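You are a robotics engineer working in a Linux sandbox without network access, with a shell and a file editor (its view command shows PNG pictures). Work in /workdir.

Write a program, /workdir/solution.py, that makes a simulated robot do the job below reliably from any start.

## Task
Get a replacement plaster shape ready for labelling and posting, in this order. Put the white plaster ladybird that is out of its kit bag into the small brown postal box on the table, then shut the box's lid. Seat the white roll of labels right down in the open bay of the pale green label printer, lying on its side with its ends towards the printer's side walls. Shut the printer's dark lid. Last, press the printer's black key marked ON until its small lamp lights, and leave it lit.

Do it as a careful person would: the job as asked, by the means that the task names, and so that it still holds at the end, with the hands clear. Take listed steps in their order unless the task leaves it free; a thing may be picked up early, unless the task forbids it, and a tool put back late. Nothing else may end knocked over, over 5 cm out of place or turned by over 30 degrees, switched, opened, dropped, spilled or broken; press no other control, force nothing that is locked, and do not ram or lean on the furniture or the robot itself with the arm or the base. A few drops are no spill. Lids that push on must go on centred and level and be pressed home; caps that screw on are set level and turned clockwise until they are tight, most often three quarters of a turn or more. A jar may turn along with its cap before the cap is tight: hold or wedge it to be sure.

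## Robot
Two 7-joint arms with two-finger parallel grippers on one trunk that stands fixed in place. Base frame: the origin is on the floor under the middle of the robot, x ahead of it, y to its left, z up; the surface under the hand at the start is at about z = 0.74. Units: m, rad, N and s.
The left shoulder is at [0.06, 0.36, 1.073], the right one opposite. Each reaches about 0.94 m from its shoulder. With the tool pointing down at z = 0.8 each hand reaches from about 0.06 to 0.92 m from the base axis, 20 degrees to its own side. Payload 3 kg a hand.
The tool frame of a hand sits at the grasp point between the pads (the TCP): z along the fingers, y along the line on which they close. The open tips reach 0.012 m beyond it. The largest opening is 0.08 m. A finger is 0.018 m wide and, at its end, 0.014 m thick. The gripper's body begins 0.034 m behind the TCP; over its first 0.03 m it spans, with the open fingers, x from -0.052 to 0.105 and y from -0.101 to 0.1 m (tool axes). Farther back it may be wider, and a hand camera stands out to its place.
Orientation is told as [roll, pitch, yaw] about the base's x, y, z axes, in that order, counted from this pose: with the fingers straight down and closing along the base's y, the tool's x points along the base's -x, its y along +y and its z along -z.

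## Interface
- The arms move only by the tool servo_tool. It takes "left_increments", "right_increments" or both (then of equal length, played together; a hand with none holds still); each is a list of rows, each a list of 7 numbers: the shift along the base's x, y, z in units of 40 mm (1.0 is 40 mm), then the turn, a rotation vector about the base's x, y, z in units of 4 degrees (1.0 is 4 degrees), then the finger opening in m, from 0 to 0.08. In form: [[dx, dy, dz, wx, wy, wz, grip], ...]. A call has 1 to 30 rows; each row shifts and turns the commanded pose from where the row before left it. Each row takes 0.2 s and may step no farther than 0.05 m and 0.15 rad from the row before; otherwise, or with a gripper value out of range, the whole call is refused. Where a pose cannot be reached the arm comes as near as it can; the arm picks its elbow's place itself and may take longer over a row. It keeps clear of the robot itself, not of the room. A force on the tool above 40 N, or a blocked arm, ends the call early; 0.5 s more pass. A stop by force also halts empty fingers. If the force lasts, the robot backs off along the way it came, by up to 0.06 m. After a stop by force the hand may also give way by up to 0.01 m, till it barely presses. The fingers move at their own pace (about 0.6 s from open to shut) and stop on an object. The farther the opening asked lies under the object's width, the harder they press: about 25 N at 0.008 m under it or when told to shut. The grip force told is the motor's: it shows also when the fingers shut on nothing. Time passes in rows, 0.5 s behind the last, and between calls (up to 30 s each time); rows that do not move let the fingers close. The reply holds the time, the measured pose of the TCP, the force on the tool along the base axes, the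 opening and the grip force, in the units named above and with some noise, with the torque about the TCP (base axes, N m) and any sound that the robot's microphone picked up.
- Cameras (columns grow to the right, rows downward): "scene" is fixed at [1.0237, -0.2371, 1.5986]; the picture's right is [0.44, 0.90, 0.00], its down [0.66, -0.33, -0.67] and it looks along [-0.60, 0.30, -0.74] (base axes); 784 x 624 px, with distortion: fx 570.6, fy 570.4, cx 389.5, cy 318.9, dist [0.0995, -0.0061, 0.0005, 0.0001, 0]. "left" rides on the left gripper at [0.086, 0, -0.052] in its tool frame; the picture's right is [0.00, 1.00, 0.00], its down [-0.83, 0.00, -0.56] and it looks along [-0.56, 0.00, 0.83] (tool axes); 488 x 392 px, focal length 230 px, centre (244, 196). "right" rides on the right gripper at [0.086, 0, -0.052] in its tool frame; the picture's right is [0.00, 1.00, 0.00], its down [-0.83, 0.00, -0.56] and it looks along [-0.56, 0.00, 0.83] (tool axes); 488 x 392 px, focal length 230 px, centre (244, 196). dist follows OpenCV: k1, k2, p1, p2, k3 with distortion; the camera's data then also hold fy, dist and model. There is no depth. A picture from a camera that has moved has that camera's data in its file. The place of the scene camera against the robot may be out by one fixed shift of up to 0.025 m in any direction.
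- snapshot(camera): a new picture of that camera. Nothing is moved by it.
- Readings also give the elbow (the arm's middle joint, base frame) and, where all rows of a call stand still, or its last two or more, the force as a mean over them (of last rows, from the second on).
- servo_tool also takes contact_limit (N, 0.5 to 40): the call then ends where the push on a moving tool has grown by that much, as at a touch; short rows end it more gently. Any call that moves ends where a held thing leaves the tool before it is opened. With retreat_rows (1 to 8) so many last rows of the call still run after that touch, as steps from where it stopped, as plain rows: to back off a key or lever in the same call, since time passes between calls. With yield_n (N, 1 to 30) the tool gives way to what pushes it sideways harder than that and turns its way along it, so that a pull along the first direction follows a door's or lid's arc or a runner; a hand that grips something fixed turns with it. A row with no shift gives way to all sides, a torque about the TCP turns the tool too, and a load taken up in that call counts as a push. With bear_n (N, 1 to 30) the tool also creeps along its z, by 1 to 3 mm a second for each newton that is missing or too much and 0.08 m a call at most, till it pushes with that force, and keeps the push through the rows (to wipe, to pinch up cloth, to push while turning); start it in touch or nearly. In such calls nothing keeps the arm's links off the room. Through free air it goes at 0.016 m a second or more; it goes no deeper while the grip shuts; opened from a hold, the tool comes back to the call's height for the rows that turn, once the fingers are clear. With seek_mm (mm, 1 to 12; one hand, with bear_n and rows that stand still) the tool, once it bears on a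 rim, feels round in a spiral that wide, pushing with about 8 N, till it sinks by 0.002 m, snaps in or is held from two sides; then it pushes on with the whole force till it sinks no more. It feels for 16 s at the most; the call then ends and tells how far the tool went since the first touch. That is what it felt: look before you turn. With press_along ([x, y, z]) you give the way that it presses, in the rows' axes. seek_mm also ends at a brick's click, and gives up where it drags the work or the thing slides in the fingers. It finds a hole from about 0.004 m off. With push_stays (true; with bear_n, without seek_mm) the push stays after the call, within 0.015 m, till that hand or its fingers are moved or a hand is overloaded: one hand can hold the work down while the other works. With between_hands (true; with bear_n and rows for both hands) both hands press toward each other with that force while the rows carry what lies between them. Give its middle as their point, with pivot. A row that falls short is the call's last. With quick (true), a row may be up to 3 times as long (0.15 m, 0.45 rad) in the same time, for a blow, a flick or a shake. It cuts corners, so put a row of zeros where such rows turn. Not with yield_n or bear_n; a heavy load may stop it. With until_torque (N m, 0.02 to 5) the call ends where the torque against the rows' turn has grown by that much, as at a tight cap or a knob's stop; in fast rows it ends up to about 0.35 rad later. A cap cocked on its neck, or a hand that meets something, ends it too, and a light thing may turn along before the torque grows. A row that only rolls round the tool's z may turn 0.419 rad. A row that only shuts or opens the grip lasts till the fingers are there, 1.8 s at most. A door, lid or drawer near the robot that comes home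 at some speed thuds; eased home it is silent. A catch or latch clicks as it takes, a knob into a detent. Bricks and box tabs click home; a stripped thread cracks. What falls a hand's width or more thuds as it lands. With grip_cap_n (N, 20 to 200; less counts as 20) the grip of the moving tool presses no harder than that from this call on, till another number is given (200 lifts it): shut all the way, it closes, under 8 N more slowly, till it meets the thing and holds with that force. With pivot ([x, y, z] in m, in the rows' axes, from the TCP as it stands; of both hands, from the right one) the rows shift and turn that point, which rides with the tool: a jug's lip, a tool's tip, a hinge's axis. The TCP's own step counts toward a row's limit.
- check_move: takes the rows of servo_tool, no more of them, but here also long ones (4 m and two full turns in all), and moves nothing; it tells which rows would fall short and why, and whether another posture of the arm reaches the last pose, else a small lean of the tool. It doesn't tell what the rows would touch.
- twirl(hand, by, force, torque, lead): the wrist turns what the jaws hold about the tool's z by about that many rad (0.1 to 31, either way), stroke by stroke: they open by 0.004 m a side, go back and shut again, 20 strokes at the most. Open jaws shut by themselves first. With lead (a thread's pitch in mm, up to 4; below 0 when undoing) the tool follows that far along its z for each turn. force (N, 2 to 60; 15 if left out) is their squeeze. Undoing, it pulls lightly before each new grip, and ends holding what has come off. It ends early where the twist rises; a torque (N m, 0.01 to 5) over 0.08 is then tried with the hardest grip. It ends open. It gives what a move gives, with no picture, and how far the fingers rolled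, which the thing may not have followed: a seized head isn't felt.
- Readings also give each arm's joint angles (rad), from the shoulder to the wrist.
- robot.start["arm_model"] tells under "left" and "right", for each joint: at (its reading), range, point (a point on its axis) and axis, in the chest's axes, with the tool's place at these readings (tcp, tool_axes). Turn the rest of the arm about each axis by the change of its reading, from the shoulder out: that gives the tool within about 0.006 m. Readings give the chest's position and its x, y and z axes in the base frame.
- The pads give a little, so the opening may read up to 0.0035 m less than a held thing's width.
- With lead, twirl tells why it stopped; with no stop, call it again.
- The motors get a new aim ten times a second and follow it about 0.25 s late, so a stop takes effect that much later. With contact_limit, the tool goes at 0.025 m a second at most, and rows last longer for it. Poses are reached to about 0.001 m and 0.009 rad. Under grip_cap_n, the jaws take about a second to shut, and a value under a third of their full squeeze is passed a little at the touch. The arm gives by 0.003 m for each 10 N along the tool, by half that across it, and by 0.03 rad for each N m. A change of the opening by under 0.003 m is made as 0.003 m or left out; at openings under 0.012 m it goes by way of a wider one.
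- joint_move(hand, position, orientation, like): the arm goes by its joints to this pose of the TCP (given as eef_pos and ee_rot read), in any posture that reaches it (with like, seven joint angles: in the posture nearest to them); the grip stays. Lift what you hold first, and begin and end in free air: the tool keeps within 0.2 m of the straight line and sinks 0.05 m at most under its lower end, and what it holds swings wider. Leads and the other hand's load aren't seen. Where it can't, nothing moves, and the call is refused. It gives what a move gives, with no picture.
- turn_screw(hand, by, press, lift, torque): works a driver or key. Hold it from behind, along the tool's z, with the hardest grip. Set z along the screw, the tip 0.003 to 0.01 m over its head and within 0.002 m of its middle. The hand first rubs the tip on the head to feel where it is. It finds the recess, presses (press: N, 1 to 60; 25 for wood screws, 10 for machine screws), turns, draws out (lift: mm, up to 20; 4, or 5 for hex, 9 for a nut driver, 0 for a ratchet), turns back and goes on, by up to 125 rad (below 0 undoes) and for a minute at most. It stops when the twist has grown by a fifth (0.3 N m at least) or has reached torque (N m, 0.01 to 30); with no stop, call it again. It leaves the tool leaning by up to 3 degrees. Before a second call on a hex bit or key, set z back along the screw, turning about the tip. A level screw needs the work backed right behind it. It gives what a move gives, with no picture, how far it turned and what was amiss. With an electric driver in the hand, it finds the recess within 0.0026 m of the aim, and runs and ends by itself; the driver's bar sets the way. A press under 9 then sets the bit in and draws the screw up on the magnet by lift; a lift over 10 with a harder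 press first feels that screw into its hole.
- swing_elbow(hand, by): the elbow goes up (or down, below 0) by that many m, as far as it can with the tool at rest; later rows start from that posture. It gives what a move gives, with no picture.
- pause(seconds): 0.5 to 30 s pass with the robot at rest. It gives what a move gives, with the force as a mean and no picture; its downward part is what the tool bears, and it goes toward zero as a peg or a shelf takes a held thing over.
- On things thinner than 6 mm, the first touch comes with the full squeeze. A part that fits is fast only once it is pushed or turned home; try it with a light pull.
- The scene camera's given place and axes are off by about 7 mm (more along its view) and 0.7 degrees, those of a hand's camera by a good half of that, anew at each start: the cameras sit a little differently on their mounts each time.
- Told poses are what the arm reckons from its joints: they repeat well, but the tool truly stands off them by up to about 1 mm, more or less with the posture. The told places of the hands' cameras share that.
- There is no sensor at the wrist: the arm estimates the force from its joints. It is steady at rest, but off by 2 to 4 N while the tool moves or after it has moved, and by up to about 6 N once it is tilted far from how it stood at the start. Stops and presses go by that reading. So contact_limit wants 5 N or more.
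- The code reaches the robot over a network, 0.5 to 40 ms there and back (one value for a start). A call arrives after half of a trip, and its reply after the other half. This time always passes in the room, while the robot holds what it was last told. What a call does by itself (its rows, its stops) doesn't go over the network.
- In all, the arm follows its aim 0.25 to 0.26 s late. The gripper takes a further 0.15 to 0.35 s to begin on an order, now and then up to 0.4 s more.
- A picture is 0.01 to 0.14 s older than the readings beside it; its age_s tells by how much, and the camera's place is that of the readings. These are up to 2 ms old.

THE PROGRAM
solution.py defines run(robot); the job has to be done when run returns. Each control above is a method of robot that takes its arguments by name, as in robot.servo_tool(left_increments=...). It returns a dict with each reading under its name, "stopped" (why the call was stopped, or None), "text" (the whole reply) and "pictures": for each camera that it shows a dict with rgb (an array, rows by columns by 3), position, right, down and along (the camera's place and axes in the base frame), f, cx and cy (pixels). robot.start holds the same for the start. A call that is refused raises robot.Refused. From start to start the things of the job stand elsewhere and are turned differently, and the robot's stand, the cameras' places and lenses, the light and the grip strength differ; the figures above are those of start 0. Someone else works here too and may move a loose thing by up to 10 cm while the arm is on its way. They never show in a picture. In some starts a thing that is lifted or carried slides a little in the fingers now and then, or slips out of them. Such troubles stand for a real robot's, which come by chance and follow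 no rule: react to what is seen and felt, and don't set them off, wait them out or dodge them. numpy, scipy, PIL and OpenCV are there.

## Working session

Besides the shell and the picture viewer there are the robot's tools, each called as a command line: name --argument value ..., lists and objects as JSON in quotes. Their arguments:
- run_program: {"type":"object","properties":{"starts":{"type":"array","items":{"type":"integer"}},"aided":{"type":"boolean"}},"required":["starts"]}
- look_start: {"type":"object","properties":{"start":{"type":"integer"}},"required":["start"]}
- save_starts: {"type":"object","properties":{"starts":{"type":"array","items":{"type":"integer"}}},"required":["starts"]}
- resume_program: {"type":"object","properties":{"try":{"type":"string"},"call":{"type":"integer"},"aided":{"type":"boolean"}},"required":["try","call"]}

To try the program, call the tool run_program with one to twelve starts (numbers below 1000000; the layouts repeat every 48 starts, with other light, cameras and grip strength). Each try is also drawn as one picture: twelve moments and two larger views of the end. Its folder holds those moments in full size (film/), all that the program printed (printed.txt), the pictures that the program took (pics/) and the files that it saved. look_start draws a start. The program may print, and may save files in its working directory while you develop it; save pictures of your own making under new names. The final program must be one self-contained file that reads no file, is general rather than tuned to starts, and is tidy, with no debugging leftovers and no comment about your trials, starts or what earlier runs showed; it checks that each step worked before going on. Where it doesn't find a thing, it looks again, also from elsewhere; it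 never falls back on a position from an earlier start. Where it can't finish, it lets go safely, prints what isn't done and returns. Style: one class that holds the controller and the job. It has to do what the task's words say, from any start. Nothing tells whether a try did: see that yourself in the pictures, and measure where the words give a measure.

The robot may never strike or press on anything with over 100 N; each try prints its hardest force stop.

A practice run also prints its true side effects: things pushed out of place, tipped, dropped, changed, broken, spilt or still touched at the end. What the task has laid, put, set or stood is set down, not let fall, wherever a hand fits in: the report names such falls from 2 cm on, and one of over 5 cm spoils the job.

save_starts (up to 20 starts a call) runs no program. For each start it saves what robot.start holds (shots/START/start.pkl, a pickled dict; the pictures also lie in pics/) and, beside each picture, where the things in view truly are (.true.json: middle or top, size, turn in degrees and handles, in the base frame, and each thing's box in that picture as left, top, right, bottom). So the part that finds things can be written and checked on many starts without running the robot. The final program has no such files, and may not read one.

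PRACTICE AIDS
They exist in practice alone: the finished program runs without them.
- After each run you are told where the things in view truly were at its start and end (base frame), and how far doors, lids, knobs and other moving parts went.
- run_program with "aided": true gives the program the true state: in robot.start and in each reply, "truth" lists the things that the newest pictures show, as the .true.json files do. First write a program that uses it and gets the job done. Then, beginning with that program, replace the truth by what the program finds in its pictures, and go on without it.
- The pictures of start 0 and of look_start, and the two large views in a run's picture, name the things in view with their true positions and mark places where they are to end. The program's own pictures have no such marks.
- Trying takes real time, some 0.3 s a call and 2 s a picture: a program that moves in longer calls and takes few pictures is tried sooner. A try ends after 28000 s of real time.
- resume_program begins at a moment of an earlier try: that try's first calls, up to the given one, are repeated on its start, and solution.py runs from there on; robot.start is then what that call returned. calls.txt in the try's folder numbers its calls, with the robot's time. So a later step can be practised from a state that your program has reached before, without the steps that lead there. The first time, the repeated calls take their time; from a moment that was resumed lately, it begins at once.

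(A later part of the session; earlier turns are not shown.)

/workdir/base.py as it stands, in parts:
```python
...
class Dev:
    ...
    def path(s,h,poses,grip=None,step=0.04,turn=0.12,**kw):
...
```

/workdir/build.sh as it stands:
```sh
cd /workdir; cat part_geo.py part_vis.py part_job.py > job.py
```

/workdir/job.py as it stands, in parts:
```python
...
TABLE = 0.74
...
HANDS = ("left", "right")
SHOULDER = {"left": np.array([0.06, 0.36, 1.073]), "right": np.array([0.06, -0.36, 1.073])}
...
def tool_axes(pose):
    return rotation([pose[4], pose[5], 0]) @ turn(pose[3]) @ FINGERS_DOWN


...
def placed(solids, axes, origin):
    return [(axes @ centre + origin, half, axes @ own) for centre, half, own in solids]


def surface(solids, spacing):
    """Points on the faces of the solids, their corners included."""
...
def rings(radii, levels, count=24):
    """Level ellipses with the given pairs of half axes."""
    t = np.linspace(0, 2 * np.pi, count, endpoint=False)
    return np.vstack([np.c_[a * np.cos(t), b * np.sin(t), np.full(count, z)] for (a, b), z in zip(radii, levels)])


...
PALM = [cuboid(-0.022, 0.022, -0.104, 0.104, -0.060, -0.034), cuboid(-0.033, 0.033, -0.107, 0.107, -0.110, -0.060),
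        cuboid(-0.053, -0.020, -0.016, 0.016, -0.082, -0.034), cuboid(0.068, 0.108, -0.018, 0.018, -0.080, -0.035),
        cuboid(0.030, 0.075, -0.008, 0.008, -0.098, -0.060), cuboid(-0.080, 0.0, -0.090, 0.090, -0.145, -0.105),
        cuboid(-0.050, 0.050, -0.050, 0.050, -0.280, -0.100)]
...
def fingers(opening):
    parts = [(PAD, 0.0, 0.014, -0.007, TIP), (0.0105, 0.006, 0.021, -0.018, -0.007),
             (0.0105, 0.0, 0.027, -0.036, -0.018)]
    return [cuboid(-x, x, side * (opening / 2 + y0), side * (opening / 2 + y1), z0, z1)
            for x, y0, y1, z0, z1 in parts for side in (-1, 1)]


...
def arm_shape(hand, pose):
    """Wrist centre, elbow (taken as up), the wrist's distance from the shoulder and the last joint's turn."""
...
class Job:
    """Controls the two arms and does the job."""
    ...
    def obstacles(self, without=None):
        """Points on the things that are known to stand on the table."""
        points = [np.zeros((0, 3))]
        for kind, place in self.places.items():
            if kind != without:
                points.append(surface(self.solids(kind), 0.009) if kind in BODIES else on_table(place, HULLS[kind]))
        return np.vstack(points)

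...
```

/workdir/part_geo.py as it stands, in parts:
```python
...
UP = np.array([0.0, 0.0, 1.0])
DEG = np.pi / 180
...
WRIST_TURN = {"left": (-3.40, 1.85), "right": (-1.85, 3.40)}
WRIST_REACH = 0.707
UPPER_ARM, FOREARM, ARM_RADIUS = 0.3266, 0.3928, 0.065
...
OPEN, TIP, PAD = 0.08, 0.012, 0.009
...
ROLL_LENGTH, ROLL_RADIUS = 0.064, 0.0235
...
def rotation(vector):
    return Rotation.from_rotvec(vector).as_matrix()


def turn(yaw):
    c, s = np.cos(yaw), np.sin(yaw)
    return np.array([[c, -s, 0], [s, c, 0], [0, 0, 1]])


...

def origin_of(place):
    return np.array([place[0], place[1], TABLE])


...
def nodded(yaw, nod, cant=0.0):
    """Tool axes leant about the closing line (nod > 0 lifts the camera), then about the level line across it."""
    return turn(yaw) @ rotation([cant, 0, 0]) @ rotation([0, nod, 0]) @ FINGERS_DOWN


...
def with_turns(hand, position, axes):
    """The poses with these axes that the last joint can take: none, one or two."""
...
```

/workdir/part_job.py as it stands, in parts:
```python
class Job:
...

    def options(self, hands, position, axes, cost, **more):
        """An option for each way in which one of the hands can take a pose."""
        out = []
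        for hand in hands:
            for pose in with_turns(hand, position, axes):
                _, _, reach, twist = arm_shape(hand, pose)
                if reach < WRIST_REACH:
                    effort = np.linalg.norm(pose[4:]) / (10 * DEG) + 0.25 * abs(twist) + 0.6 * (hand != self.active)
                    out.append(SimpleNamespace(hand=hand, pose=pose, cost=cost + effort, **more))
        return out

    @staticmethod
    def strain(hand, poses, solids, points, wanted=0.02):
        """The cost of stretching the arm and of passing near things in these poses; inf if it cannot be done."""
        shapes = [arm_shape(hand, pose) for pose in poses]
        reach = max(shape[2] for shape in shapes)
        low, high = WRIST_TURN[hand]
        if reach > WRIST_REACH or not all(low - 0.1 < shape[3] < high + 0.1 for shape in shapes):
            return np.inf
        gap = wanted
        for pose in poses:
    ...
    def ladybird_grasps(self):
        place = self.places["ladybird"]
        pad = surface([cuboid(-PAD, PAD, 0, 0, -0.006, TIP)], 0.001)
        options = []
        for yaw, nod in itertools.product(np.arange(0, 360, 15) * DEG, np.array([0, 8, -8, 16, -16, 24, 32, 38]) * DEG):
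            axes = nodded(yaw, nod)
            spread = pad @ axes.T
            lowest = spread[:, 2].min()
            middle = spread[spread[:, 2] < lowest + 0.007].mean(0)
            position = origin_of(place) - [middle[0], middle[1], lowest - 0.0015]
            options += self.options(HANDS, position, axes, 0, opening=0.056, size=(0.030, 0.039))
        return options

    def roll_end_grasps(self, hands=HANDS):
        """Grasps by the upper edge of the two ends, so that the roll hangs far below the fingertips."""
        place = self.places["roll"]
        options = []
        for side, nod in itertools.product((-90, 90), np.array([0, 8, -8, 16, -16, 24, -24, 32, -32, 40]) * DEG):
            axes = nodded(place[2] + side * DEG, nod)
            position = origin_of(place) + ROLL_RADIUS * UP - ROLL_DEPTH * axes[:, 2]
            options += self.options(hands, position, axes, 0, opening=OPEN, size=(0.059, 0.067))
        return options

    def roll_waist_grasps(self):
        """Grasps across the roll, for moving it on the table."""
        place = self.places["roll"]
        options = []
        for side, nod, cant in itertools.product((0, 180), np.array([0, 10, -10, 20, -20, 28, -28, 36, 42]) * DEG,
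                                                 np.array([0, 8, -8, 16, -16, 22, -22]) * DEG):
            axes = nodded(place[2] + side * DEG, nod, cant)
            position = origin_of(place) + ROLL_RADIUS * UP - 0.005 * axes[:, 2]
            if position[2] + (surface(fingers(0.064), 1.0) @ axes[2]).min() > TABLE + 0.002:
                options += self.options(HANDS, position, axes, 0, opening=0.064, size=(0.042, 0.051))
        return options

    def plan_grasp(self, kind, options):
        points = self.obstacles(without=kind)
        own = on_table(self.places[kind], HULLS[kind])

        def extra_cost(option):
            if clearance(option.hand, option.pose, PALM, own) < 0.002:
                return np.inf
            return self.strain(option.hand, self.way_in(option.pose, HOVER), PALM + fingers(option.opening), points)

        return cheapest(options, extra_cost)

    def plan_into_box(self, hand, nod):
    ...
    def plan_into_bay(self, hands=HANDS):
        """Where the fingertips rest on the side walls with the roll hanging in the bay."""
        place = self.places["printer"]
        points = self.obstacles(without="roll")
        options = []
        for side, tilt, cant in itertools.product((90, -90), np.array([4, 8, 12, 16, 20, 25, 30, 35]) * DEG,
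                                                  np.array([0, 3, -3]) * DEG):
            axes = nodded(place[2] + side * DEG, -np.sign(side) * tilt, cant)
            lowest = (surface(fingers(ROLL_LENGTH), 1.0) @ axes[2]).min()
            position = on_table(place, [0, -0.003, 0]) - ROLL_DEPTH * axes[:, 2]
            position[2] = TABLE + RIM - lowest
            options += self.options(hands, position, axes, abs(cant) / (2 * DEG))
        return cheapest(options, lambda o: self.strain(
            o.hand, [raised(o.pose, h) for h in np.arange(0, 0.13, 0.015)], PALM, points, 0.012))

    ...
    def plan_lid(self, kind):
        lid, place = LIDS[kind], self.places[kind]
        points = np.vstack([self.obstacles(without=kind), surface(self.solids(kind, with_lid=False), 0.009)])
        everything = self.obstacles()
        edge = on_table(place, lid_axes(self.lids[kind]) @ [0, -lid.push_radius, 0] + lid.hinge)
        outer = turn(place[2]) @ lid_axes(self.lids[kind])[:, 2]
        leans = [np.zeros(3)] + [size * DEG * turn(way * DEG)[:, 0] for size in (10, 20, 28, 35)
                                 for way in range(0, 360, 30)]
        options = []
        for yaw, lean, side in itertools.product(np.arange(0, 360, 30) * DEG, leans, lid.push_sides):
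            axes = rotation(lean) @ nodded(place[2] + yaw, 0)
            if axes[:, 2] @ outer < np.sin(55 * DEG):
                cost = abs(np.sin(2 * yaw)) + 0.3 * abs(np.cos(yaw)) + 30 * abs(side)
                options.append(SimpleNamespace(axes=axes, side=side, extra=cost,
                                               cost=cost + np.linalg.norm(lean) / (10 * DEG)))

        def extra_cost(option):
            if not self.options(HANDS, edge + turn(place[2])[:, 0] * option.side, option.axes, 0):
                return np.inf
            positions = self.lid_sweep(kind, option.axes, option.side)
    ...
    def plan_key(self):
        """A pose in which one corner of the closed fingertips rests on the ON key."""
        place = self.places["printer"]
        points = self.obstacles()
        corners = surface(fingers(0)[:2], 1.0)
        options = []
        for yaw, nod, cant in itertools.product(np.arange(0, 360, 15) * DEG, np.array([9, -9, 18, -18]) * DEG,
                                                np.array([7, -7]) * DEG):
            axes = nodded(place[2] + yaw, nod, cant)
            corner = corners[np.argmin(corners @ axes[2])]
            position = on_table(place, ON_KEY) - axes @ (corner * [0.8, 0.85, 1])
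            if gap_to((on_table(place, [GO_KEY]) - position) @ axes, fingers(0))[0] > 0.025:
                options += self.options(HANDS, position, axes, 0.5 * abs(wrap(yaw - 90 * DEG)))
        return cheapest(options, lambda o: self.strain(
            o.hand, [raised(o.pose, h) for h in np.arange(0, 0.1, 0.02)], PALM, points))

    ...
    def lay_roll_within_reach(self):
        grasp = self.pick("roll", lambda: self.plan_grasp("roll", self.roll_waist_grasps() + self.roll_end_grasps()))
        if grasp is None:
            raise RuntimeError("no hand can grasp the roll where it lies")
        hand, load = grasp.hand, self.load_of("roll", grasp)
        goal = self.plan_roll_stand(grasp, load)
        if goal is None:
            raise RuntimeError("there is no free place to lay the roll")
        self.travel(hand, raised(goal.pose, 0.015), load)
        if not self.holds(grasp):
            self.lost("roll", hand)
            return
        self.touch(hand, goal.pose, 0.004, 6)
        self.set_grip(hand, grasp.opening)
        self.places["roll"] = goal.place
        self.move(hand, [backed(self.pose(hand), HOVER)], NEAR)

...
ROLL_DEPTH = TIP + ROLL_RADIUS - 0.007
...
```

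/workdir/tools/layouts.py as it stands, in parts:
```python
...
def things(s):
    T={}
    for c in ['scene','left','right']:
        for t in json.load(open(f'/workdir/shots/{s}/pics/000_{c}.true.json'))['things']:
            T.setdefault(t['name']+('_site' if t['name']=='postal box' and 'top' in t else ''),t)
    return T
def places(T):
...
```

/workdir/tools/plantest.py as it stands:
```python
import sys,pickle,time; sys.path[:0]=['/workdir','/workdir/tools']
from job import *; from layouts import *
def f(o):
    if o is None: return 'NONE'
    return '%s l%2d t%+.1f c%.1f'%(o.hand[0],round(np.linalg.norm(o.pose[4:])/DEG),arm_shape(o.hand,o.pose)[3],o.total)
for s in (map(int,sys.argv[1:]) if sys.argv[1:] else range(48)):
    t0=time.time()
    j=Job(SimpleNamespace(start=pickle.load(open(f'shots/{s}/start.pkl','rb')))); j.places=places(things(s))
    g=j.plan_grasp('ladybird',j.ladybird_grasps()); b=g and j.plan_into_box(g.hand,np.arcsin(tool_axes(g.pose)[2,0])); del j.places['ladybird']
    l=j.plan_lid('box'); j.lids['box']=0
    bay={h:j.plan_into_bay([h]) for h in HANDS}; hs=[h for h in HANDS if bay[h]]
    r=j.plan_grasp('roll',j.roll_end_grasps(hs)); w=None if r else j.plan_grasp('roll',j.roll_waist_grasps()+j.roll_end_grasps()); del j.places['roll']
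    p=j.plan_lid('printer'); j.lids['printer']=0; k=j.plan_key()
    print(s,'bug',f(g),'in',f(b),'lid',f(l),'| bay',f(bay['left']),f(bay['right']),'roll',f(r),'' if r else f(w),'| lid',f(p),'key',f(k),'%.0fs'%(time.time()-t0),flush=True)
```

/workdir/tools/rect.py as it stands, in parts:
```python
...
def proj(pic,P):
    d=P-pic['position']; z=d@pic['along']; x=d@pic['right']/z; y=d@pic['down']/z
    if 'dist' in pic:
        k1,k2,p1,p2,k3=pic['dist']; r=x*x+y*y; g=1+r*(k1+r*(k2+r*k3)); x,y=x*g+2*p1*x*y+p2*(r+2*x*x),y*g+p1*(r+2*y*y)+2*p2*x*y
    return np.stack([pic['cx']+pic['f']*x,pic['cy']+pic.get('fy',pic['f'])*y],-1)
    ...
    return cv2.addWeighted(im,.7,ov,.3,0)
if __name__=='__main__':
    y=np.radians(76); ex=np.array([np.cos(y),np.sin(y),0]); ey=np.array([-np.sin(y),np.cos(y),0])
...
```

```bash
cd /workdir && sh build.sh && python3 tools/plantest.py; python3 -c "
import pickle,numpy as np
s=pickle.load(open('shots/0/start.pkl','rb'))
print(s.keys())
import json
print(json.dumps(s['arm_model'],default=lambda o:np.round(o,4).tolist()))
"
```

```text
0 bug l l 0 t-0.1 c0.0 in l l 0 t-0.4 c1.0 lid r l10 t-1.2 c1.9 | bay l l 4 t-3.1 c1.3 r l 4 t+2.1 c2.5 roll l l 0 t-0.5 c0.1  | lid l l 0 t-0.1 c1.1 key l l11 t-2.9 c1.9 2s
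1 bug l l 0 t-0.3 c0.1 in l l 0 t-3.4 c2.0 lid r l10 t+0.6 c1.7 | bay l l 4 t-2.9 c1.2 r l 4 t+2.3 c1.7 roll l l 0 t-0.4 c1.1  | lid l l 0 t+0.3 c1.2 key l l11 t-2.7 c1.8 2s
2 bug l l 0 t+0.1 c0.0 in l l 0 t-0.0 c0.9 lid r l10 t-0.9 c1.8 | bay l l25 t+0.2 c3.1 r l20 t-0.9 c3.9 roll l l16 t-0.7 c2.4  | lid NONE key l l11 t+0.1 c1.8 3s
3 bug l l 0 t-0.1 c0.0 in l l 0 t-2.2 c1.4 lid l l10 t-2.0 c1.9 | bay l l 4 t-2.4 c1.1 r l 4 t+2.8 c1.8 roll NONE r l21 t-0.6 c3.9 | lid l l 0 t+0.8 c1.3 key l l11 t-2.2 c1.7 3s
4 bug l l38 t+0.5 c8.1 in l l 0 t-0.1 c5.7 lid r l10 t-0.9 c2.4 | bay l l 4 t-1.6 c0.9 r l20 t+0.4 c3.2 roll l l 0 t+1.4 c0.3  | lid l l 0 t-1.4 c1.4 key l l11 t-1.4 c1.5 6s
5 bug l l 0 t-1.5 c0.8 in l l 0 t+1.2 c1.2 lid l l10 t+1.0 c1.3 | bay l l 4 t-0.4 c0.6 r l 4 t-1.6 c1.5 roll NONE l l10 t-0.1 c2.0 | lid l l 0 t-0.3 c1.2 key l l11 t-0.3 c1.2 2s
6 bug l l24 t-1.1 c3.2 in l l 0 t-1.4 c4.2 lid l l10 t-1.2 c1.3 | bay l l 4 t-2.4 c1.1 NONE roll l l 0 t-1.5 c1.6  | lid l l 0 t+0.9 c1.3 key l l11 t-2.2 c1.7 3s
7 bug l l 0 t-0.3 c0.1 in l l 0 t-2.4 c1.5 lid l l10 t-2.2 c1.7 | bay NONE r l 4 t+3.0 c1.8 roll NONE l l 0 t-0.4 c0.1 | lid r l 0 t-0.2 c1.8 key r l11 t+2.9 c2.5 2s
8 bug l l16 t-0.1 c4.5 in l l 0 t-3.3 c3.7 lid r l20 t+0.6 c2.7 | bay l l 8 t-0.6 c1.0 r l 5 t-1.5 c4.1 roll l l32 t+0.2 c7.0  | lid r l10 t-1.3 c3.0 key l l11 t-0.6 c1.3 5s
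9 bug l l 0 t-0.1 c0.0 in l l 0 t-2.8 c1.6 lid l l10 t-3.0 c1.7 | bay l l16 t-0.8 c2.7 r l 4 t-1.8 c1.5 roll l l 0 t-0.0 c0.0  | lid r l 0 t-1.6 c2.1 key r l11 t-1.6 c2.1 2s
10 bug l l 0 t-0.1 c0.0 in l l 0 t-1.0 c1.1 lid l l10 t-0.9 c1.8 | bay l l 4 t+0.9 c0.7 r l 4 t-0.3 c1.2 roll NONE NONE | lid r l 0 t-0.2 c1.7 key l l11 t+0.7 c1.3 3s
11 bug l l38 t+1.8 c7.0 in l l 0 t-3.0 c6.4 lid l l10 t-3.3 c1.8 | bay NONE r l20 t+1.1 c3.6 roll NONE l l16 t-0.6 c2.0 | lid r l 0 t+1.4 c2.1 key r l11 t-1.8 c2.2 3s
12 bug l l 0 t+0.0 c0.0 in l l 0 t+1.7 c1.6 lid r l10 t+0.4 c1.8 | bay l l 4 t-0.3 c0.6 r l 4 t-1.4 c1.4 roll l l 0 t-1.2 c0.3  | lid r l 0 t-1.2 c2.0 key l l11 t-0.2 c1.2 3s
13 bug NONE in NONE lid l l10 t-1.4 c1.4 | bay l l20 t-0.9 c2.9 r l 4 t+1.0 c1.4 roll l l 0 t+1.2 c0.3  | lid l l 0 t-1.2 c1.4 key l l11 t+1.7 c1.7 3s
14 bug l l 0 t-0.1 c0.0 in l l 0 t-1.5 c1.3 lid l l20 t-0.9 c2.2 | bay l l 4 t-1.6 c0.9 r l20 t+0.3 c3.1 roll r l 0 t-0.1 c0.6  | lid l l 0 t-1.4 c1.5 key l l11 t-1.4 c1.5 3s
15 bug l l 0 t+0.5 c0.1 in l l 0 t-0.0 c0.9 lid r l10 t-0.8 c3.0 | bay l l 4 t-2.5 c1.1 r l 4 t+2.5 c1.7 roll l l 0 t+0.3 c0.1  | lid l l 0 t+0.8 c1.3 key l l11 t-2.2 c1.7 5s
16 bug l l 0 t-0.0 c0.0 in l l 0 t-3.2 c1.7 lid r l10 t+0.9 c2.6 | bay l l 4 t-2.7 c1.2 r l 4 t+2.6 c1.7 roll l l 0 t+0.9 c0.2  | lid l l 0 t+0.5 c1.2 key l l11 t-2.5 c1.8 3s
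17 bug l l 8 t-0.3 c4.0 in l l 0 t-0.6 c2.0 lid r l20 t-1.0 c2.8 | bay l l 4 t-2.1 c1.0 r l 4 t+3.0 c1.8 roll l l 0 t-0.9 c0.2  | lid l l 0 t+1.3 c1.4 key l l11 t-1.9 c1.6 4s
18 bug l l 0 t-0.1 c0.0 in l l 0 t-2.1 c1.4 lid l l10 t-1.9 c1.5 | bay l l20 t-1.1 c2.7 r l 4 t+0.9 c1.3 roll NONE NONE | lid l l 0 t-1.4 c1.5 key l l11 t+1.8 c1.6 2s
19 bug l l 0 t+0.5 c0.9 in l l 0 t-2.7 c1.6 lid l l10 t-2.8 c1.7 | bay l l25 t+1.5 c5.6 r l 4 t+0.3 c1.2 roll l l16 t+0.2 c1.8  | lid r l10 t+0.2 c3.3 key l l11 t+1.0 c1.5 4s
20 bug l l 0 t-1.3 c0.3 in l l 0 t-0.1 c0.9 lid r l10 t-1.1 c1.9 | bay l l20 t-0.4 c2.6 r l 4 t+1.5 c1.5 roll l l 0 t+0.0 c0.1  | lid l l 0 t-0.6 c1.3 key l l11 t+1.7 c2.0 2s
21 bug l l 0 t-0.1 c0.0 in l l 0 t-3.2 c2.0 lid r l10 t+0.5 c1.7 | bay l l 4 t+1.4 c0.9 r l 8 t+0.4 c1.9 roll l l 0 t-1.6 c0.4  | lid l l 0 t+1.2 c1.4 key l l11 t+1.3 c1.5 1s
22 bug l l 0 t-0.1 c0.0 in l l 0 t-0.3 c1.0 lid r l10 t-1.3 c2.0 | bay l l 4 t+1.5 c0.9 r l 8 t+0.5 c1.9 roll l l 0 t-2.0 c0.6  | lid l l 0 t+1.3 c1.4 key l l11 t+1.3 c1.5 2s
23 bug NONE in NONE lid r l10 t-0.8 c2.0 | bay l l 4 t-1.7 c0.9 r l16 t+0.4 c8.4 roll l l 0 t+1.0 c0.2  | lid l l 0 t-1.5 c1.5 key l l11 t-1.6 c1.5 3s
24 bug l l38 t+1.3 c7.1 in l l 0 t-0.3 c5.7 lid l l10 t-0.4 c1.3 | bay l l20 t-0.6 c3.4 NONE roll l l 0 t-1.1 c0.3  | lid l l 0 t-0.8 c1.3 key l l11 t+1.6 c1.9 2s
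25 bug l l16 t-0.0 c2.8 in l l 0 t+1.2 c3.2 lid l l10 t+1.1 c1.3 | bay l l35 t-1.1 c6.5 r l 4 t-1.7 c1.5 roll l l 0 t-1.4 c0.4  | lid r l 0 t-1.5 c2.1 key r l11 t-1.6 c2.1 2s
26 bug l l 0 t+0.0 c0.0 in l l 0 t-1.8 c1.3 lid l l10 t-1.6 c1.7 | bay NONE NONE roll NONE l l28 t-2.9 c4.4 | lid r l10 t-0.0 c3.0 key NONE 4s
27 bug l l 0 t+0.0 c0.0 in l l 0 t-1.5 c1.3 lid l l10 t-1.3 c1.3 | bay l l20 t-0.6 c2.6 r l 4 t+1.2 c1.4 roll l l 0 t-0.1 c0.0  | lid l l 0 t-0.9 c1.3 key l l11 t+1.7 c1.8 2s
28 bug l l 0 t-0.1 c0.0 in l l 0 t+0.9 c1.1 lid l l10 t+0.8 c2.0 | bay l l20 t-0.6 c2.6 r l 4 t+1.3 c1.4 roll l l16 t+1.2 c3.1  | lid l l 0 t-0.8 c1.3 key l l11 t+1.8 c1.9 3s
29 bug l l 0 t+0.0 c0.0 in l l 0 t-0.4 c1.0 lid l l10 t-0.4 c1.1 | bay l l20 t-0.1 c2.2 r l 4 t-1.1 c1.4 roll l l 0 t+0.9 c0.5  | lid r l 0 t-0.9 c1.9 key l l11 t-0.1 c1.2 1s
30 bug l l16 t-2.6 c2.8 in l l 0 t+1.7 c3.6 lid l l20 t+1.2 c2.3 | bay l l 4 t-1.6 c0.9 r l20 t+0.5 c3.8 roll l l 0 t-0.8 c0.2  | lid l l 0 t-1.4 c1.5 key l l11 t-1.4 c1.5 4s
31 bug l l 0 t+0.1 c0.0 in l l 0 t+0.4 c1.0 lid r l20 t-0.4 c2.7 | bay l l 4 t-3.1 c1.3 r l 4 t+2.1 c1.6 roll l l16 t-0.7 c2.7  | lid l l 0 t-0.1 c1.1 key l l11 t-3.0 c1.9 3s
32 bug l l 0 t+0.0 c0.0 in l l 0 t-2.8 c1.6 lid l l20 t-2.0 c2.5 | bay l l20 t-0.9 c2.7 r l 4 t+1.0 c1.4 roll l l 0 t+0.8 c0.2  | lid l l 0 t-1.2 c1.4 key l l11 t+1.7 c1.7 4s
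33 bug l l 0 t+0.0 c0.0 in l l 0 t-0.1 c0.9 lid r l10 t-0.8 c2.0 | bay l l35 t+0.5 c4.7 r l 4 t-0.6 c1.3 roll l l32 t+0.7 c4.3  | lid r l28 t-0.2 c5.1 key r l11 t-0.6 c1.9 4s
34 bug l l 0 t-0.1 c0.0 in l l 0 t+0.4 c1.0 lid r l10 t-0.5 c2.5 | bay l l25 t+0.3 c2.8 r l16 t-0.8 c3.1 roll NONE NONE | lid NONE key l l11 t+0.1 c1.4 3s
35 bug l l 0 t+0.0 c0.0 in l l 0 t-2.7 c1.6 lid l l10 t-2.9 c1.9 | bay NONE r l 4 t+0.4 c1.3 roll r l 0 t-1.6 c1.6  | lid NONE key r l11 t+0.2 c1.8 3s
36 bug l l 0 t+0.0 c0.0 in l l 0 t-0.1 c0.9 lid r l10 t-0.9 c2.0 | bay l l 4 t+1.6 c0.9 r l 4 t+0.6 c1.2 roll l l 8 t-2.4 c6.7  | lid l l 0 t+1.4 c1.5 key l l11 t+1.5 c1.5 2s
37 bug l l16 t-0.1 c1.9 in l l 0 t+1.5 c3.3 lid l l20 t+1.2 c2.3 | bay NONE r l 4 t-1.4 c1.4 roll r l 0 t-1.0 c1.5  | lid r l 0 t-1.2 c2.0 key r l11 t-1.3 c2.1 3s
38 bug l l 8 t+1.7 c1.2 in l l 0 t+1.0 c2.1 lid l l10 t+0.8 c1.2 | bay l l20 t-0.4 c2.1 r l 4 t-1.3 c1.4 roll l l 0 t-0.5 c0.1  | lid r l 0 t-1.1 c2.0 key l l11 t-0.3 c1.2 2s
39 bug l l 0 t+0.3 c0.1 in l l 0 t-0.8 c1.1 lid l l10 t-0.7 c1.3 | bay NONE r l 4 t+2.6 c1.8 roll NONE l l16 t-0.6 c2.3 | lid r l 0 t-0.6 c1.9 key r l11 t+2.5 c2.4 2s
40 bug l l38 t+1.6 c7.2 in l l 0 t-2.6 c6.7 lid l l10 t-3.2 c2.3 | bay l l 4 t-0.5 c0.6 r l 4 t-1.7 c1.5 roll r l24 t-1.5 c4.6  | lid l l 0 t-0.4 c1.3 key l l11 t-0.4 c1.2 4s
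41 bug l l 0 t+0.0 c0.0 in l l 0 t-2.8 c1.6 lid l l10 t-2.9 c2.3 | bay l l12 t-0.2 c1.6 r l 4 t-1.2 c1.4 roll NONE NONE | lid r l 0 t-1.0 c2.0 key l l11 t-0.1 c1.2 3s
42 bug l l 8 t+0.7 c1.0 in l l 0 t-1.4 c2.2 lid l l10 t-1.2 c1.3 | bay l l20 t-0.6 c2.6 r l 4 t+1.2 c1.4 roll r l 0 t+1.3 c0.9  | lid l l 0 t-0.9 c1.3 key l l11 t+1.7 c1.8 2s
43 bug l l 0 t-0.0 c0.0 in l l 0 t-0.0 c0.9 lid l l10 t-0.2 c1.3 | bay l l 4 t-0.6 c0.6 r l 4 t-1.6 c1.5 roll l l 0 t+0.3 c0.1  | lid r l 0 t-1.4 c2.1 key l l11 t-0.5 c1.3 2s
44 bug l l 0 t+0.0 c0.0 in l l 0 t-2.1 c1.4 lid l l10 t-1.9 c1.5 | bay NONE r l 4 t+1.6 c2.0 roll r l16 t-0.2 c4.7  | lid r l 0 t+1.4 c2.1 key r l11 t+1.5 c2.1 1s
45 bug l l16 t-0.8 c4.9 in l l 0 t-3.4 c3.7 lid r l10 t+0.9 c2.1 | bay l l20 t-0.7 c2.6 r l 4 t+1.2 c1.4 roll NONE r l20 t+0.0 c3.5 | lid l l 0 t-1.0 c1.4 key l l11 t+1.6 c1.8 3s
46 bug l l 0 t+0.1 c0.0 in l l 0 t-2.7 c1.6 lid l l10 t-2.8 c1.7 | bay NONE r l 8 t-1.2 c3.0 roll NONE NONE | lid r l20 t-0.9 c3.9 key r l19 t-0.5 c3.0 3s
47 bug l l 8 t-0.0 c1.6 in l l 0 t-1.0 c2.1 lid l l10 t-0.8 c1.4 | bay l l20 t-0.7 c2.6 r l 4 t+1.1 c1.4 roll l l 0 t-1.2 c0.3  | lid l l 0 t-1.1 c1.4 key l l11 t+1.7 c1.7 2s
dict_keys(['stopped', 'text', 'time', 'left_eef_pos', 'left_ee_rot', 'left_ft_force', 'left_ft_torque', 'left_width', 'left_finger_force', 'left_joint angles', 'left_elbow', 'right_eef_pos', 'right_ee_rot', 'right_ft_force', 'right_ft_torque', 'right_width', 'right_finger_force', 'right_joint angles', 'right_elbow', 'chest position', 'chest axes', 'pictures', 'arm_model'])
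{"left": {"at": [0.10088, -0.02217, 0.00175, 2.03156, -0.00017, 1.13202, 0.10245], "range": [[-2.86234, 2.86234], [-1.72788, 1.72788], [-2.86234, 2.86234], [0.10472, 3.03687], [-2.86234, 2.86234], [-0.57596, 3.12414], [-3.64774, 2.07694]], "point": [[0.06, 0.36, 0.0], [0.06, 0.36, 0.0], [0.053, 0.3607, 0.3159], [0.1351, 0.3523, 0.3178], [0.5158, 0.313, 0.2294], [0.5158, 0.313, 0.2294], [0.6033, 0.304, 0.1224]], "axis": [[0.0, 0.0, -1.0], [0.1007, 0.9949, 0.0], [0.0221, -0.0022, -0.9998], [0.1025, 0.9947, 0.0], [-0.9006, 0.0928, 0.4246], [0.1025, 0.9947, 0.0001], [-0.0003, -0.0001, 1.0]], "slides": [false, false, false, false, false, false, false], "tcp": [0.6034, 0.304, 0.0224], "tool_axes": [[-1.0, 0.0002, -0.0003], [0.0002, 1.0, 0.0001], [0.0003, 0.0001, -1.0]]}, "right": {"at": [0.19827, 0.10716, 0.08762, 1.76732, -0.00942, 1.26798, 0.28903], "range": [[-2.86234, 2.86234], [-1.72788, 1.72788], [-2.86234, 2.86234], [0.10472, 3.03687], [-2.86234, 2.86234], [-0.57596, 3.12414], [-3.64774, 2.07694]], "point": [[0.06, -0.36, 0.0], [0.06, -0.36, 0.0], [0.0931, -0.3533, 0.3142], [0.1718, -0.3302, 0.3054], [0.547, -0.2198, 0.2695], [0.547, -0.2198, 0.2695], [0.6313, -0.1947, 0.1624]], "axis": [[0.0, 0.0, 1.0], [-0.1969, 0.9804, 0.0], [0.1048, 0.0211, 0.9943], [-0.2815, 0.9595, 0.0094], [0.915, 0.2713, -0.2986], [-0.2842, 0.9588, 0.0003], [-0.0004, 0.0002, -1.0]], "slides": [false, false, false, false, false, false, false], "tcp": [0.6313, -0.1947, 0.0624], "tool_axes": [[-1.0, 0.0008, 0.0004], [0.0008, 1.0, 0.0002], [-0.0004, 0.0002, -1.0]]}}
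```

View /workdir/start0/pics/000_scene.png

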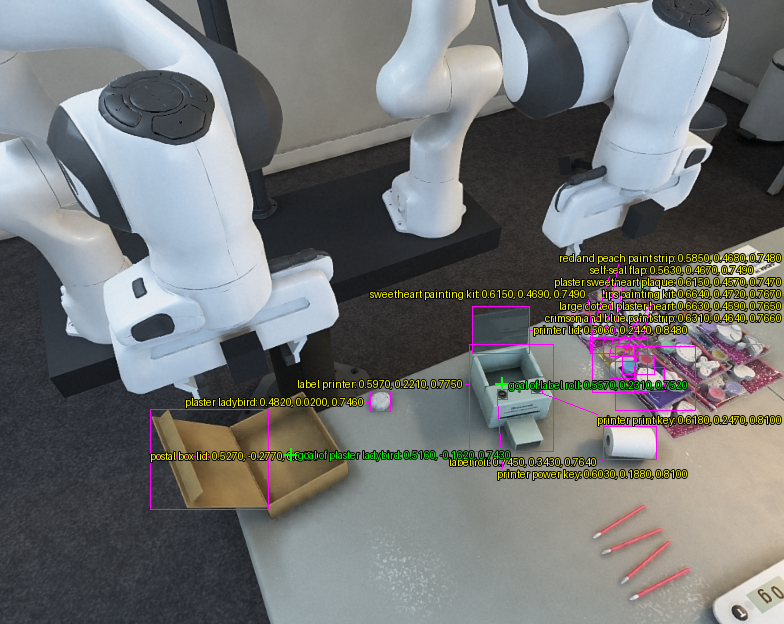

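```bash
cd /workdir && cat > tools/top.py <<'EOF'
import sys,pickle; sys.path[:0]=['/workdir','/workdir/tools']
from job import *; from layouts import *
def canvas(j,s,poses=(),size=460):
    im=np.full((size,size,3),255,np.uint8); k=size/0.75
    px=lambda p:(int((0.42-p[1])*k),int((1.0-p[0])*k))
    for h in HANDS:
        for r in (.79,.885): cv2.circle(im,px(SHOULDER[h]),int(r*k),(200,200,255) if h=='left' else (200,255,200),1)
    P=j.obstacles()
    for p in P[np.argsort(P[:,2])]:
        v=int(np.clip((p[2]-TABLE)/.15*255,0,255)); cv2.circle(im,px(p),2,tuple(int(c) for c in cv2.applyColorMap(np.uint8([[v]]),cv2.COLORMAP_JET)[0,0]),-1)
    for h,pose,op in poses:
        for sd in placed(PALM+fingers(op),tool_axes(pose),pose[:3]):
            c=np.array([px(p) for p in surface([sd],1.0)]); cv2.polylines(im,[cv2.convexHull(c)],True,(0,0,0),1)
        w,e,_,_=arm_shape(h,pose); cv2.line(im,px(w),px(e),(0,0,0),2)
    cv2.putText(im,str(s),(5,20),0,.7,(0,0,0),2); cv2.rectangle(im,(0,0),(size-1,size-1),(0,0,0),1)
    return im
def grid(ims,cols=4):
    ims=ims+[ims[0]*0]*(-len(ims)%cols)
    cv2.imwrite('v/m.png',np.vstack([np.hstack(ims[i:i+cols]) for i in range(0,len(ims),cols)]))
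def job(s):
    j=Job(SimpleNamespace(start=pickle.load(open(f'shots/{s}/start.pkl','rb')))); j.places=places(things(s)); return j
if __name__=='__main__':
    grid([canvas(job(s),s) for s in map(int,sys.argv[1:])])
EOF
python3 tools/top.py 13 23 4 11 24 40 10 18 34 41 46 26
```

```text
(no output)
```

View /workdir/v/m.png

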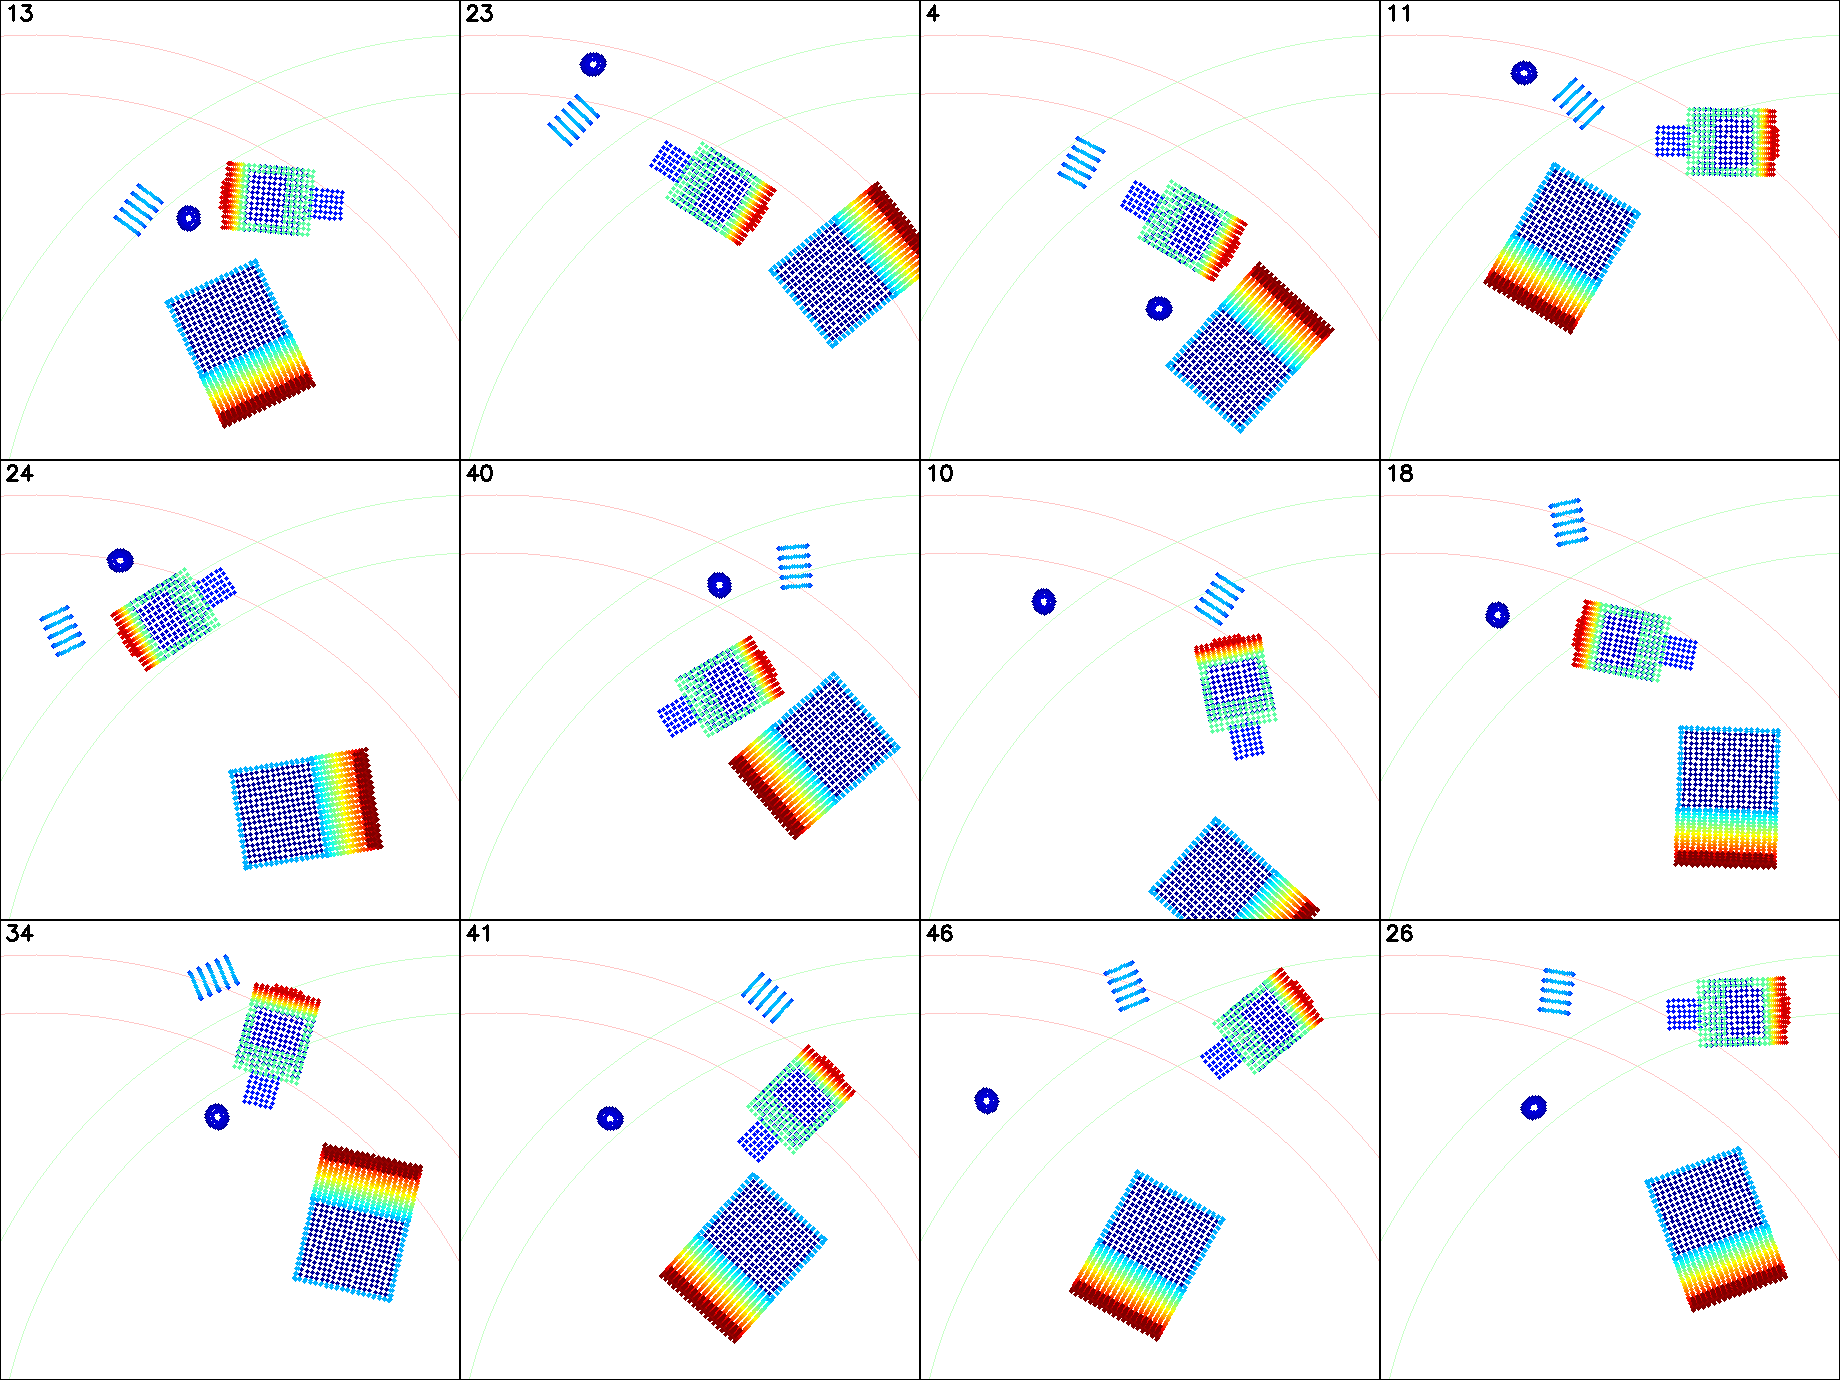

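```bash
cd /workdir && python3 - <<'EOF'
import re
g=open('part_geo.py').read()
g=g.replace("    return Rotation.from_rotvec(vector).as_matrix()\n","    return cv2.Rodrigues(np.array(vector, float))[0]\n")
g=g.replace("WRIST_REACH = 0.707","WRIST_REACH = 0.711")
g=g.replace('''def origin_of(place):''','''def degrees(*angles):
    """The angles, given in degrees, and their negatives."""
    return np.unique([*angles, *(-a for a in angles)]) * DEG


def origin_of(place):''')
open('part_geo.py','w').write(g)
j=open('part_job.py').read()
a=j.index("    def options(self"); b=j.index("    @staticmethod\n    def strain")
j=j[:a]+'''    def options(self, hands, position, axes, cost, **more):
        """An option for each way in which one of the hands can take a pose."""
        out = []
        for hand in hands:
            if np.linalg.norm(position - 0.207 * axes[:, 2] - SHOULDER[hand]) > WRIST_REACH + 0.088:
                continue
            for pose in with_turns(hand, position, axes):
                _, _, reach, twist = arm_shape(hand, pose)
                if reach < WRIST_REACH:
                    effort = np.linalg.norm(pose[4:]) / (10 * DEG) + 0.25 * abs(twist) + 0.6 * (hand != self.active)
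                    out.append(SimpleNamespace(hand=hand, pose=pose, cost=cost + effort, **more))
        return out

'''+j[b:]
j=j.replace("np.arange(0, 360, 15) * DEG, np.array([0, 8, -8, 16, -16, 24, 32, 38]) * DEG):","np.arange(0, 360, 10) * DEG, [*degrees(0, 7, 14, 20), *DEG * np.r_[27, 34, 40]]):")
a=j.index("    def roll_end_grasps"); b=j.index("    def plan_grasp")
j=j[:a]+'''    def roll_end_grasps(self, hands=HANDS):
        """Grasps by the upper edge of the two ends, so that the roll hangs far below the fingertips."""
        place = self.places["roll"]
        options = []
        for side, nod in itertools.product(degrees(90), degrees(0, 8, 16, 24, 32, 40)):
            axes = nodded(place[2] + side, nod)
            position = origin_of(place) + ROLL_RADIUS * UP - ROLL_DEPTH * axes[:, 2]
            options += self.options(hands, position, axes, 0, opening=OPEN, size=(0.059, 0.067))
        return options

    def roll_moving_grasps(self):
        """Any grasp across the roll or by its ends that is good enough for moving it on the table."""
        place = self.places["roll"]
        tips = surface(fingers(OPEN), 1.0)
        nods = [*degrees(0, 12, 24), *DEG * np.r_[34, 42, 48]]
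        across = itertools.product((0, np.pi), degrees(0, 14, 28), nods, degrees(0, 10, 18), (0, 0.01, 0.018))
        by_ends = itertools.product(degrees(90), degrees(0, 8), nods, degrees(0, 8), [None])
        options = []
        for side, skew, nod, cant, slide in itertools.chain(across, by_ends):
            axes = nodded(place[2] + side + skew, nod, cant)
            cost = (abs(skew) + abs(cant) / 2) / (10 * DEG)
            middle = origin_of(place) + ROLL_RADIUS * UP
            if slide is None:
                options += self.options(HANDS, middle - 0.022 * axes[:, 2], axes, 2 * cost, opening=OPEN,
                                        size=(0.059, 0.072))
            elif slide + 0.028 * abs(skew) < 0.023:
                along = turn(place[2])[:, 0]
                position = middle - 0.006 * axes[:, 2] - slide * np.sign(along @ axes[:, 2]) * along
                if position[2] + (tips @ axes[2]).min() > TABLE + 0.002:
                    options += self.options(HANDS, position, axes, cost + 80 * slide, opening=OPEN, size=(0.042, 0.07))
        return options

'''+j[b:]
j=j.replace("self.roll_waist_grasps() + self.roll_end_grasps()","self.roll_moving_grasps()")
j=j.replace("np.array([0, 3, -3]) * DEG):\n            axes = nodded(place[2] + side * DEG, -np.sign(side) * tilt, cant)","degrees(0, 3, 6, 9, 12, 15)):\n            axes = nodded(place[2] + side * DEG, -np.sign(side) * tilt, cant)")
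j=j.replace("for size in (10, 20, 28, 35)","for size in (10, 20, 28, 35, 42, 48)").replace("np.sin(55 * DEG)","np.sin(68 * DEG)")
j=j.replace("np.array([9, -9, 18, -18]) * DEG,\n                                                np.array([7, -7]) * DEG):","degrees(9, 18, 27, 36), degrees(7)):")
open('part_job.py','w').write(j)
t=open('tools/plantest.py').read()
t=t.replace("j.roll_waist_grasps()+j.roll_end_grasps()","j.roll_moving_grasps()")
t=t.replace("; del j.places['ladybird']","\n    if not g or g.total>5:\n        r0=j.places.pop('roll'); print('   without roll',f(j.plan_grasp('ladybird',j.ladybird_grasps()))); j.places['roll']=r0\n    del j.places['ladybird']")
open('tools/plantest.py','w').write(t)
EOF
sh build.sh; python3 tools/plantest.py 13 23 4 11 24 40 10 18 34 41 46 26 2 35 8
```

```text
   without roll l l20 t-1.7 c3.8
13 bug NONE in NONE lid l l10 t-1.4 c1.4 | bay l l20 t-0.9 c2.9 r l 4 t+1.0 c1.4 roll l l 0 t+1.2 c0.3  | lid l l 0 t-1.2 c1.4 key l l11 t+1.7 c1.7 6s
   without roll l l27 t-2.8 c4.4
23 bug l l27 t-2.4 c8.4 in l l 0 t-0.0 c4.3 lid r l10 t-0.8 c2.0 | bay l l 4 t-1.7 c0.9 r l20 t+0.4 c5.6 roll l l 0 t+1.0 c0.2  | lid l l 0 t-1.5 c1.5 key l l11 t-1.6 c1.5 4s
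   without roll l l34 t+0.6 c6.6
4 bug l l34 t+0.6 c6.6 in l l 0 t-0.1 c5.2 lid r l10 t-0.9 c2.4 | bay l l 4 t-1.6 c0.9 r l20 t+0.4 c3.2 roll l l 0 t+1.4 c0.3  | lid l l 0 t-1.4 c1.4 key l l11 t-1.4 c1.5 9s
   without roll l l20 t-2.9 c3.8
11 bug l l20 t-0.6 c5.4 in l l 0 t-3.0 c4.1 lid l l10 t-3.3 c1.8 | bay l l31 t-1.3 c9.3 r l20 t+1.1 c3.6 roll l l16 t-0.6 c2.0  | lid r l 0 t+1.4 c2.1 key r l11 t-1.8 c2.2 3s
   without roll l l34 t+1.4 c6.6
24 bug l l34 t+1.4 c6.6 in l l 0 t-0.3 c5.2 lid l l10 t-0.4 c1.3 | bay l l20 t-0.6 c3.4 r l16 t+1.5 c11.3 roll l l 0 t-1.1 c0.3  | lid l l 0 t-0.8 c1.3 key l l11 t+1.6 c1.9 3s
   without roll l l34 t+1.6 c6.5
40 bug l l34 t+1.6 c6.5 in l l 0 t-2.6 c6.2 lid l l10 t-3.2 c2.3 | bay l l 4 t-0.5 c0.6 r l 4 t-1.7 c1.5 roll r l16 t+1.5 c3.9  | lid l l 0 t-0.4 c1.3 key l l11 t-0.4 c1.2 5s
10 bug l l 0 t+0.0 c0.0 in l l 0 t-1.0 c1.1 lid l l10 t-0.9 c1.8 | bay l l 4 t+0.9 c0.7 r l 4 t-0.3 c1.2 roll NONE r l26 t-0.9 c10.1 | lid r l 0 t-0.2 c1.7 key l l11 t+0.7 c1.3 4s
18 bug l l 0 t+0.0 c0.0 in l l 0 t-2.1 c1.4 lid l l10 t-1.9 c1.5 | bay l l20 t-1.1 c2.7 r l 4 t+0.9 c1.3 roll NONE l l26 t+0.2 c8.3 | lid l l 0 t-1.4 c1.5 key l l11 t+1.8 c1.6 2s
34 bug l l 0 t-0.1 c0.0 in l l 0 t+0.4 c1.0 lid r l10 t-0.5 c2.5 | bay l l25 t+0.3 c2.8 r l16 t-0.8 c3.1 roll NONE NONE | lid r l42 t-0.1 c10.8 key l l11 t+0.1 c1.4 4s
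41 bug l l 0 t-0.1 c0.0 in l l 0 t-2.8 c1.6 lid l l10 t-2.9 c2.3 | bay l l12 t-0.2 c1.6 r l 4 t-1.2 c1.4 roll NONE NONE | lid r l 0 t-1.0 c2.0 key l l11 t-0.1 c1.2 3s
46 bug l l 0 t+0.1 c0.0 in l l 0 t-2.7 c1.6 lid l l10 t-2.8 c1.7 | bay NONE r l 8 t-1.2 c3.0 roll NONE l l35 t-2.0 c6.6 | lid r l20 t-0.9 c3.9 key r l19 t-0.5 c3.0 4s
26 bug l l 0 t-0.1 c0.0 in l l 0 t-1.8 c1.3 lid l l10 t-1.6 c1.7 | bay NONE r l 7 t-1.8 c6.1 roll NONE l l24 t+0.2 c3.8 | lid r l10 t-0.0 c3.0 key r l28 t-1.0 c5.4 4s
2 bug l l 0 t+0.1 c0.0 in l l 0 t-0.0 c0.9 lid r l10 t-0.9 c1.8 | bay l l25 t+0.2 c3.1 r l20 t-0.9 c3.9 roll l l16 t-0.7 c2.4  | lid NONE key l l11 t+0.1 c1.8 2s
35 bug l l 0 t-0.1 c0.0 in l l 0 t-2.7 c1.6 lid l l10 t-2.9 c1.9 | bay NONE r l 4 t+0.4 c1.3 roll r l 0 t-1.6 c1.6  | lid NONE key r l11 t+0.2 c1.8 3s
8 bug l l14 t+0.1 c3.3 in l l 0 t-3.3 c3.5 lid r l20 t+0.6 c2.7 | bay l l 8 t-0.6 c1.0 r l 5 t-1.5 c4.1 roll l l32 t+0.2 c7.0  | lid r l10 t-1.3 c3.0 key l l11 t-0.6 c1.3 5s
```

```bash
cd /workdir && cat > tools/handfit.py <<'EOF'
import sys,pickle; sys.path[:0]=['/workdir','/workdir/tools']
from job import *; from rect import proj
ims=[]
for s in map(int,sys.argv[1:]):
    st=pickle.load(open(f'shots/{s}/start.pkl','rb')); j=Job(SimpleNamespace(start=st)); pic=st['pictures']['scene']
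    for h in HANDS:
        pose=j.pose(h); A=tool_axes(pose); c=proj(pic,pose[:3]-.1*A[:,2]); d=np.linalg.norm(pose[:3]-pic['position']); k=230/(pic['f']*.19/d)
        im=cv2.warpAffine(np.array(pic['rgb'])[...,::-1],np.array([[k,0,230-k*c[0]],[0,k,230-k*c[1]]]),(460,460),flags=cv2.INTER_CUBIC)
        px=lambda P:((proj(pic,P@A.T+pose[:3])-c)*k+230).astype(int)
        for z,col in((-.125,(0,0,255)),):
            for r in (.045,.09): cv2.polylines(im,[px(rings([(r,r)],[z],48))],True,col,1)
            for v,n in(([.09,0,z],'+x'),([0,.09,z],'+y'),([-.09,0,z],'-x'),([0,-.09,z],'-y')): cv2.putText(im,n,tuple(px(np.array(v))),0,.6,(0,160,0),2)
        cv2.circle(im,tuple(px(np.zeros(3))),3,(255,0,0),-1); cv2.putText(im,f'{s} {h}',(5,20),0,.7,(0,255,255),2); ims.append(im)
from top import grid; grid(ims)
EOF
python3 tools/handfit.py 0 1 3 4 6 9
```

```text
(no output)
```

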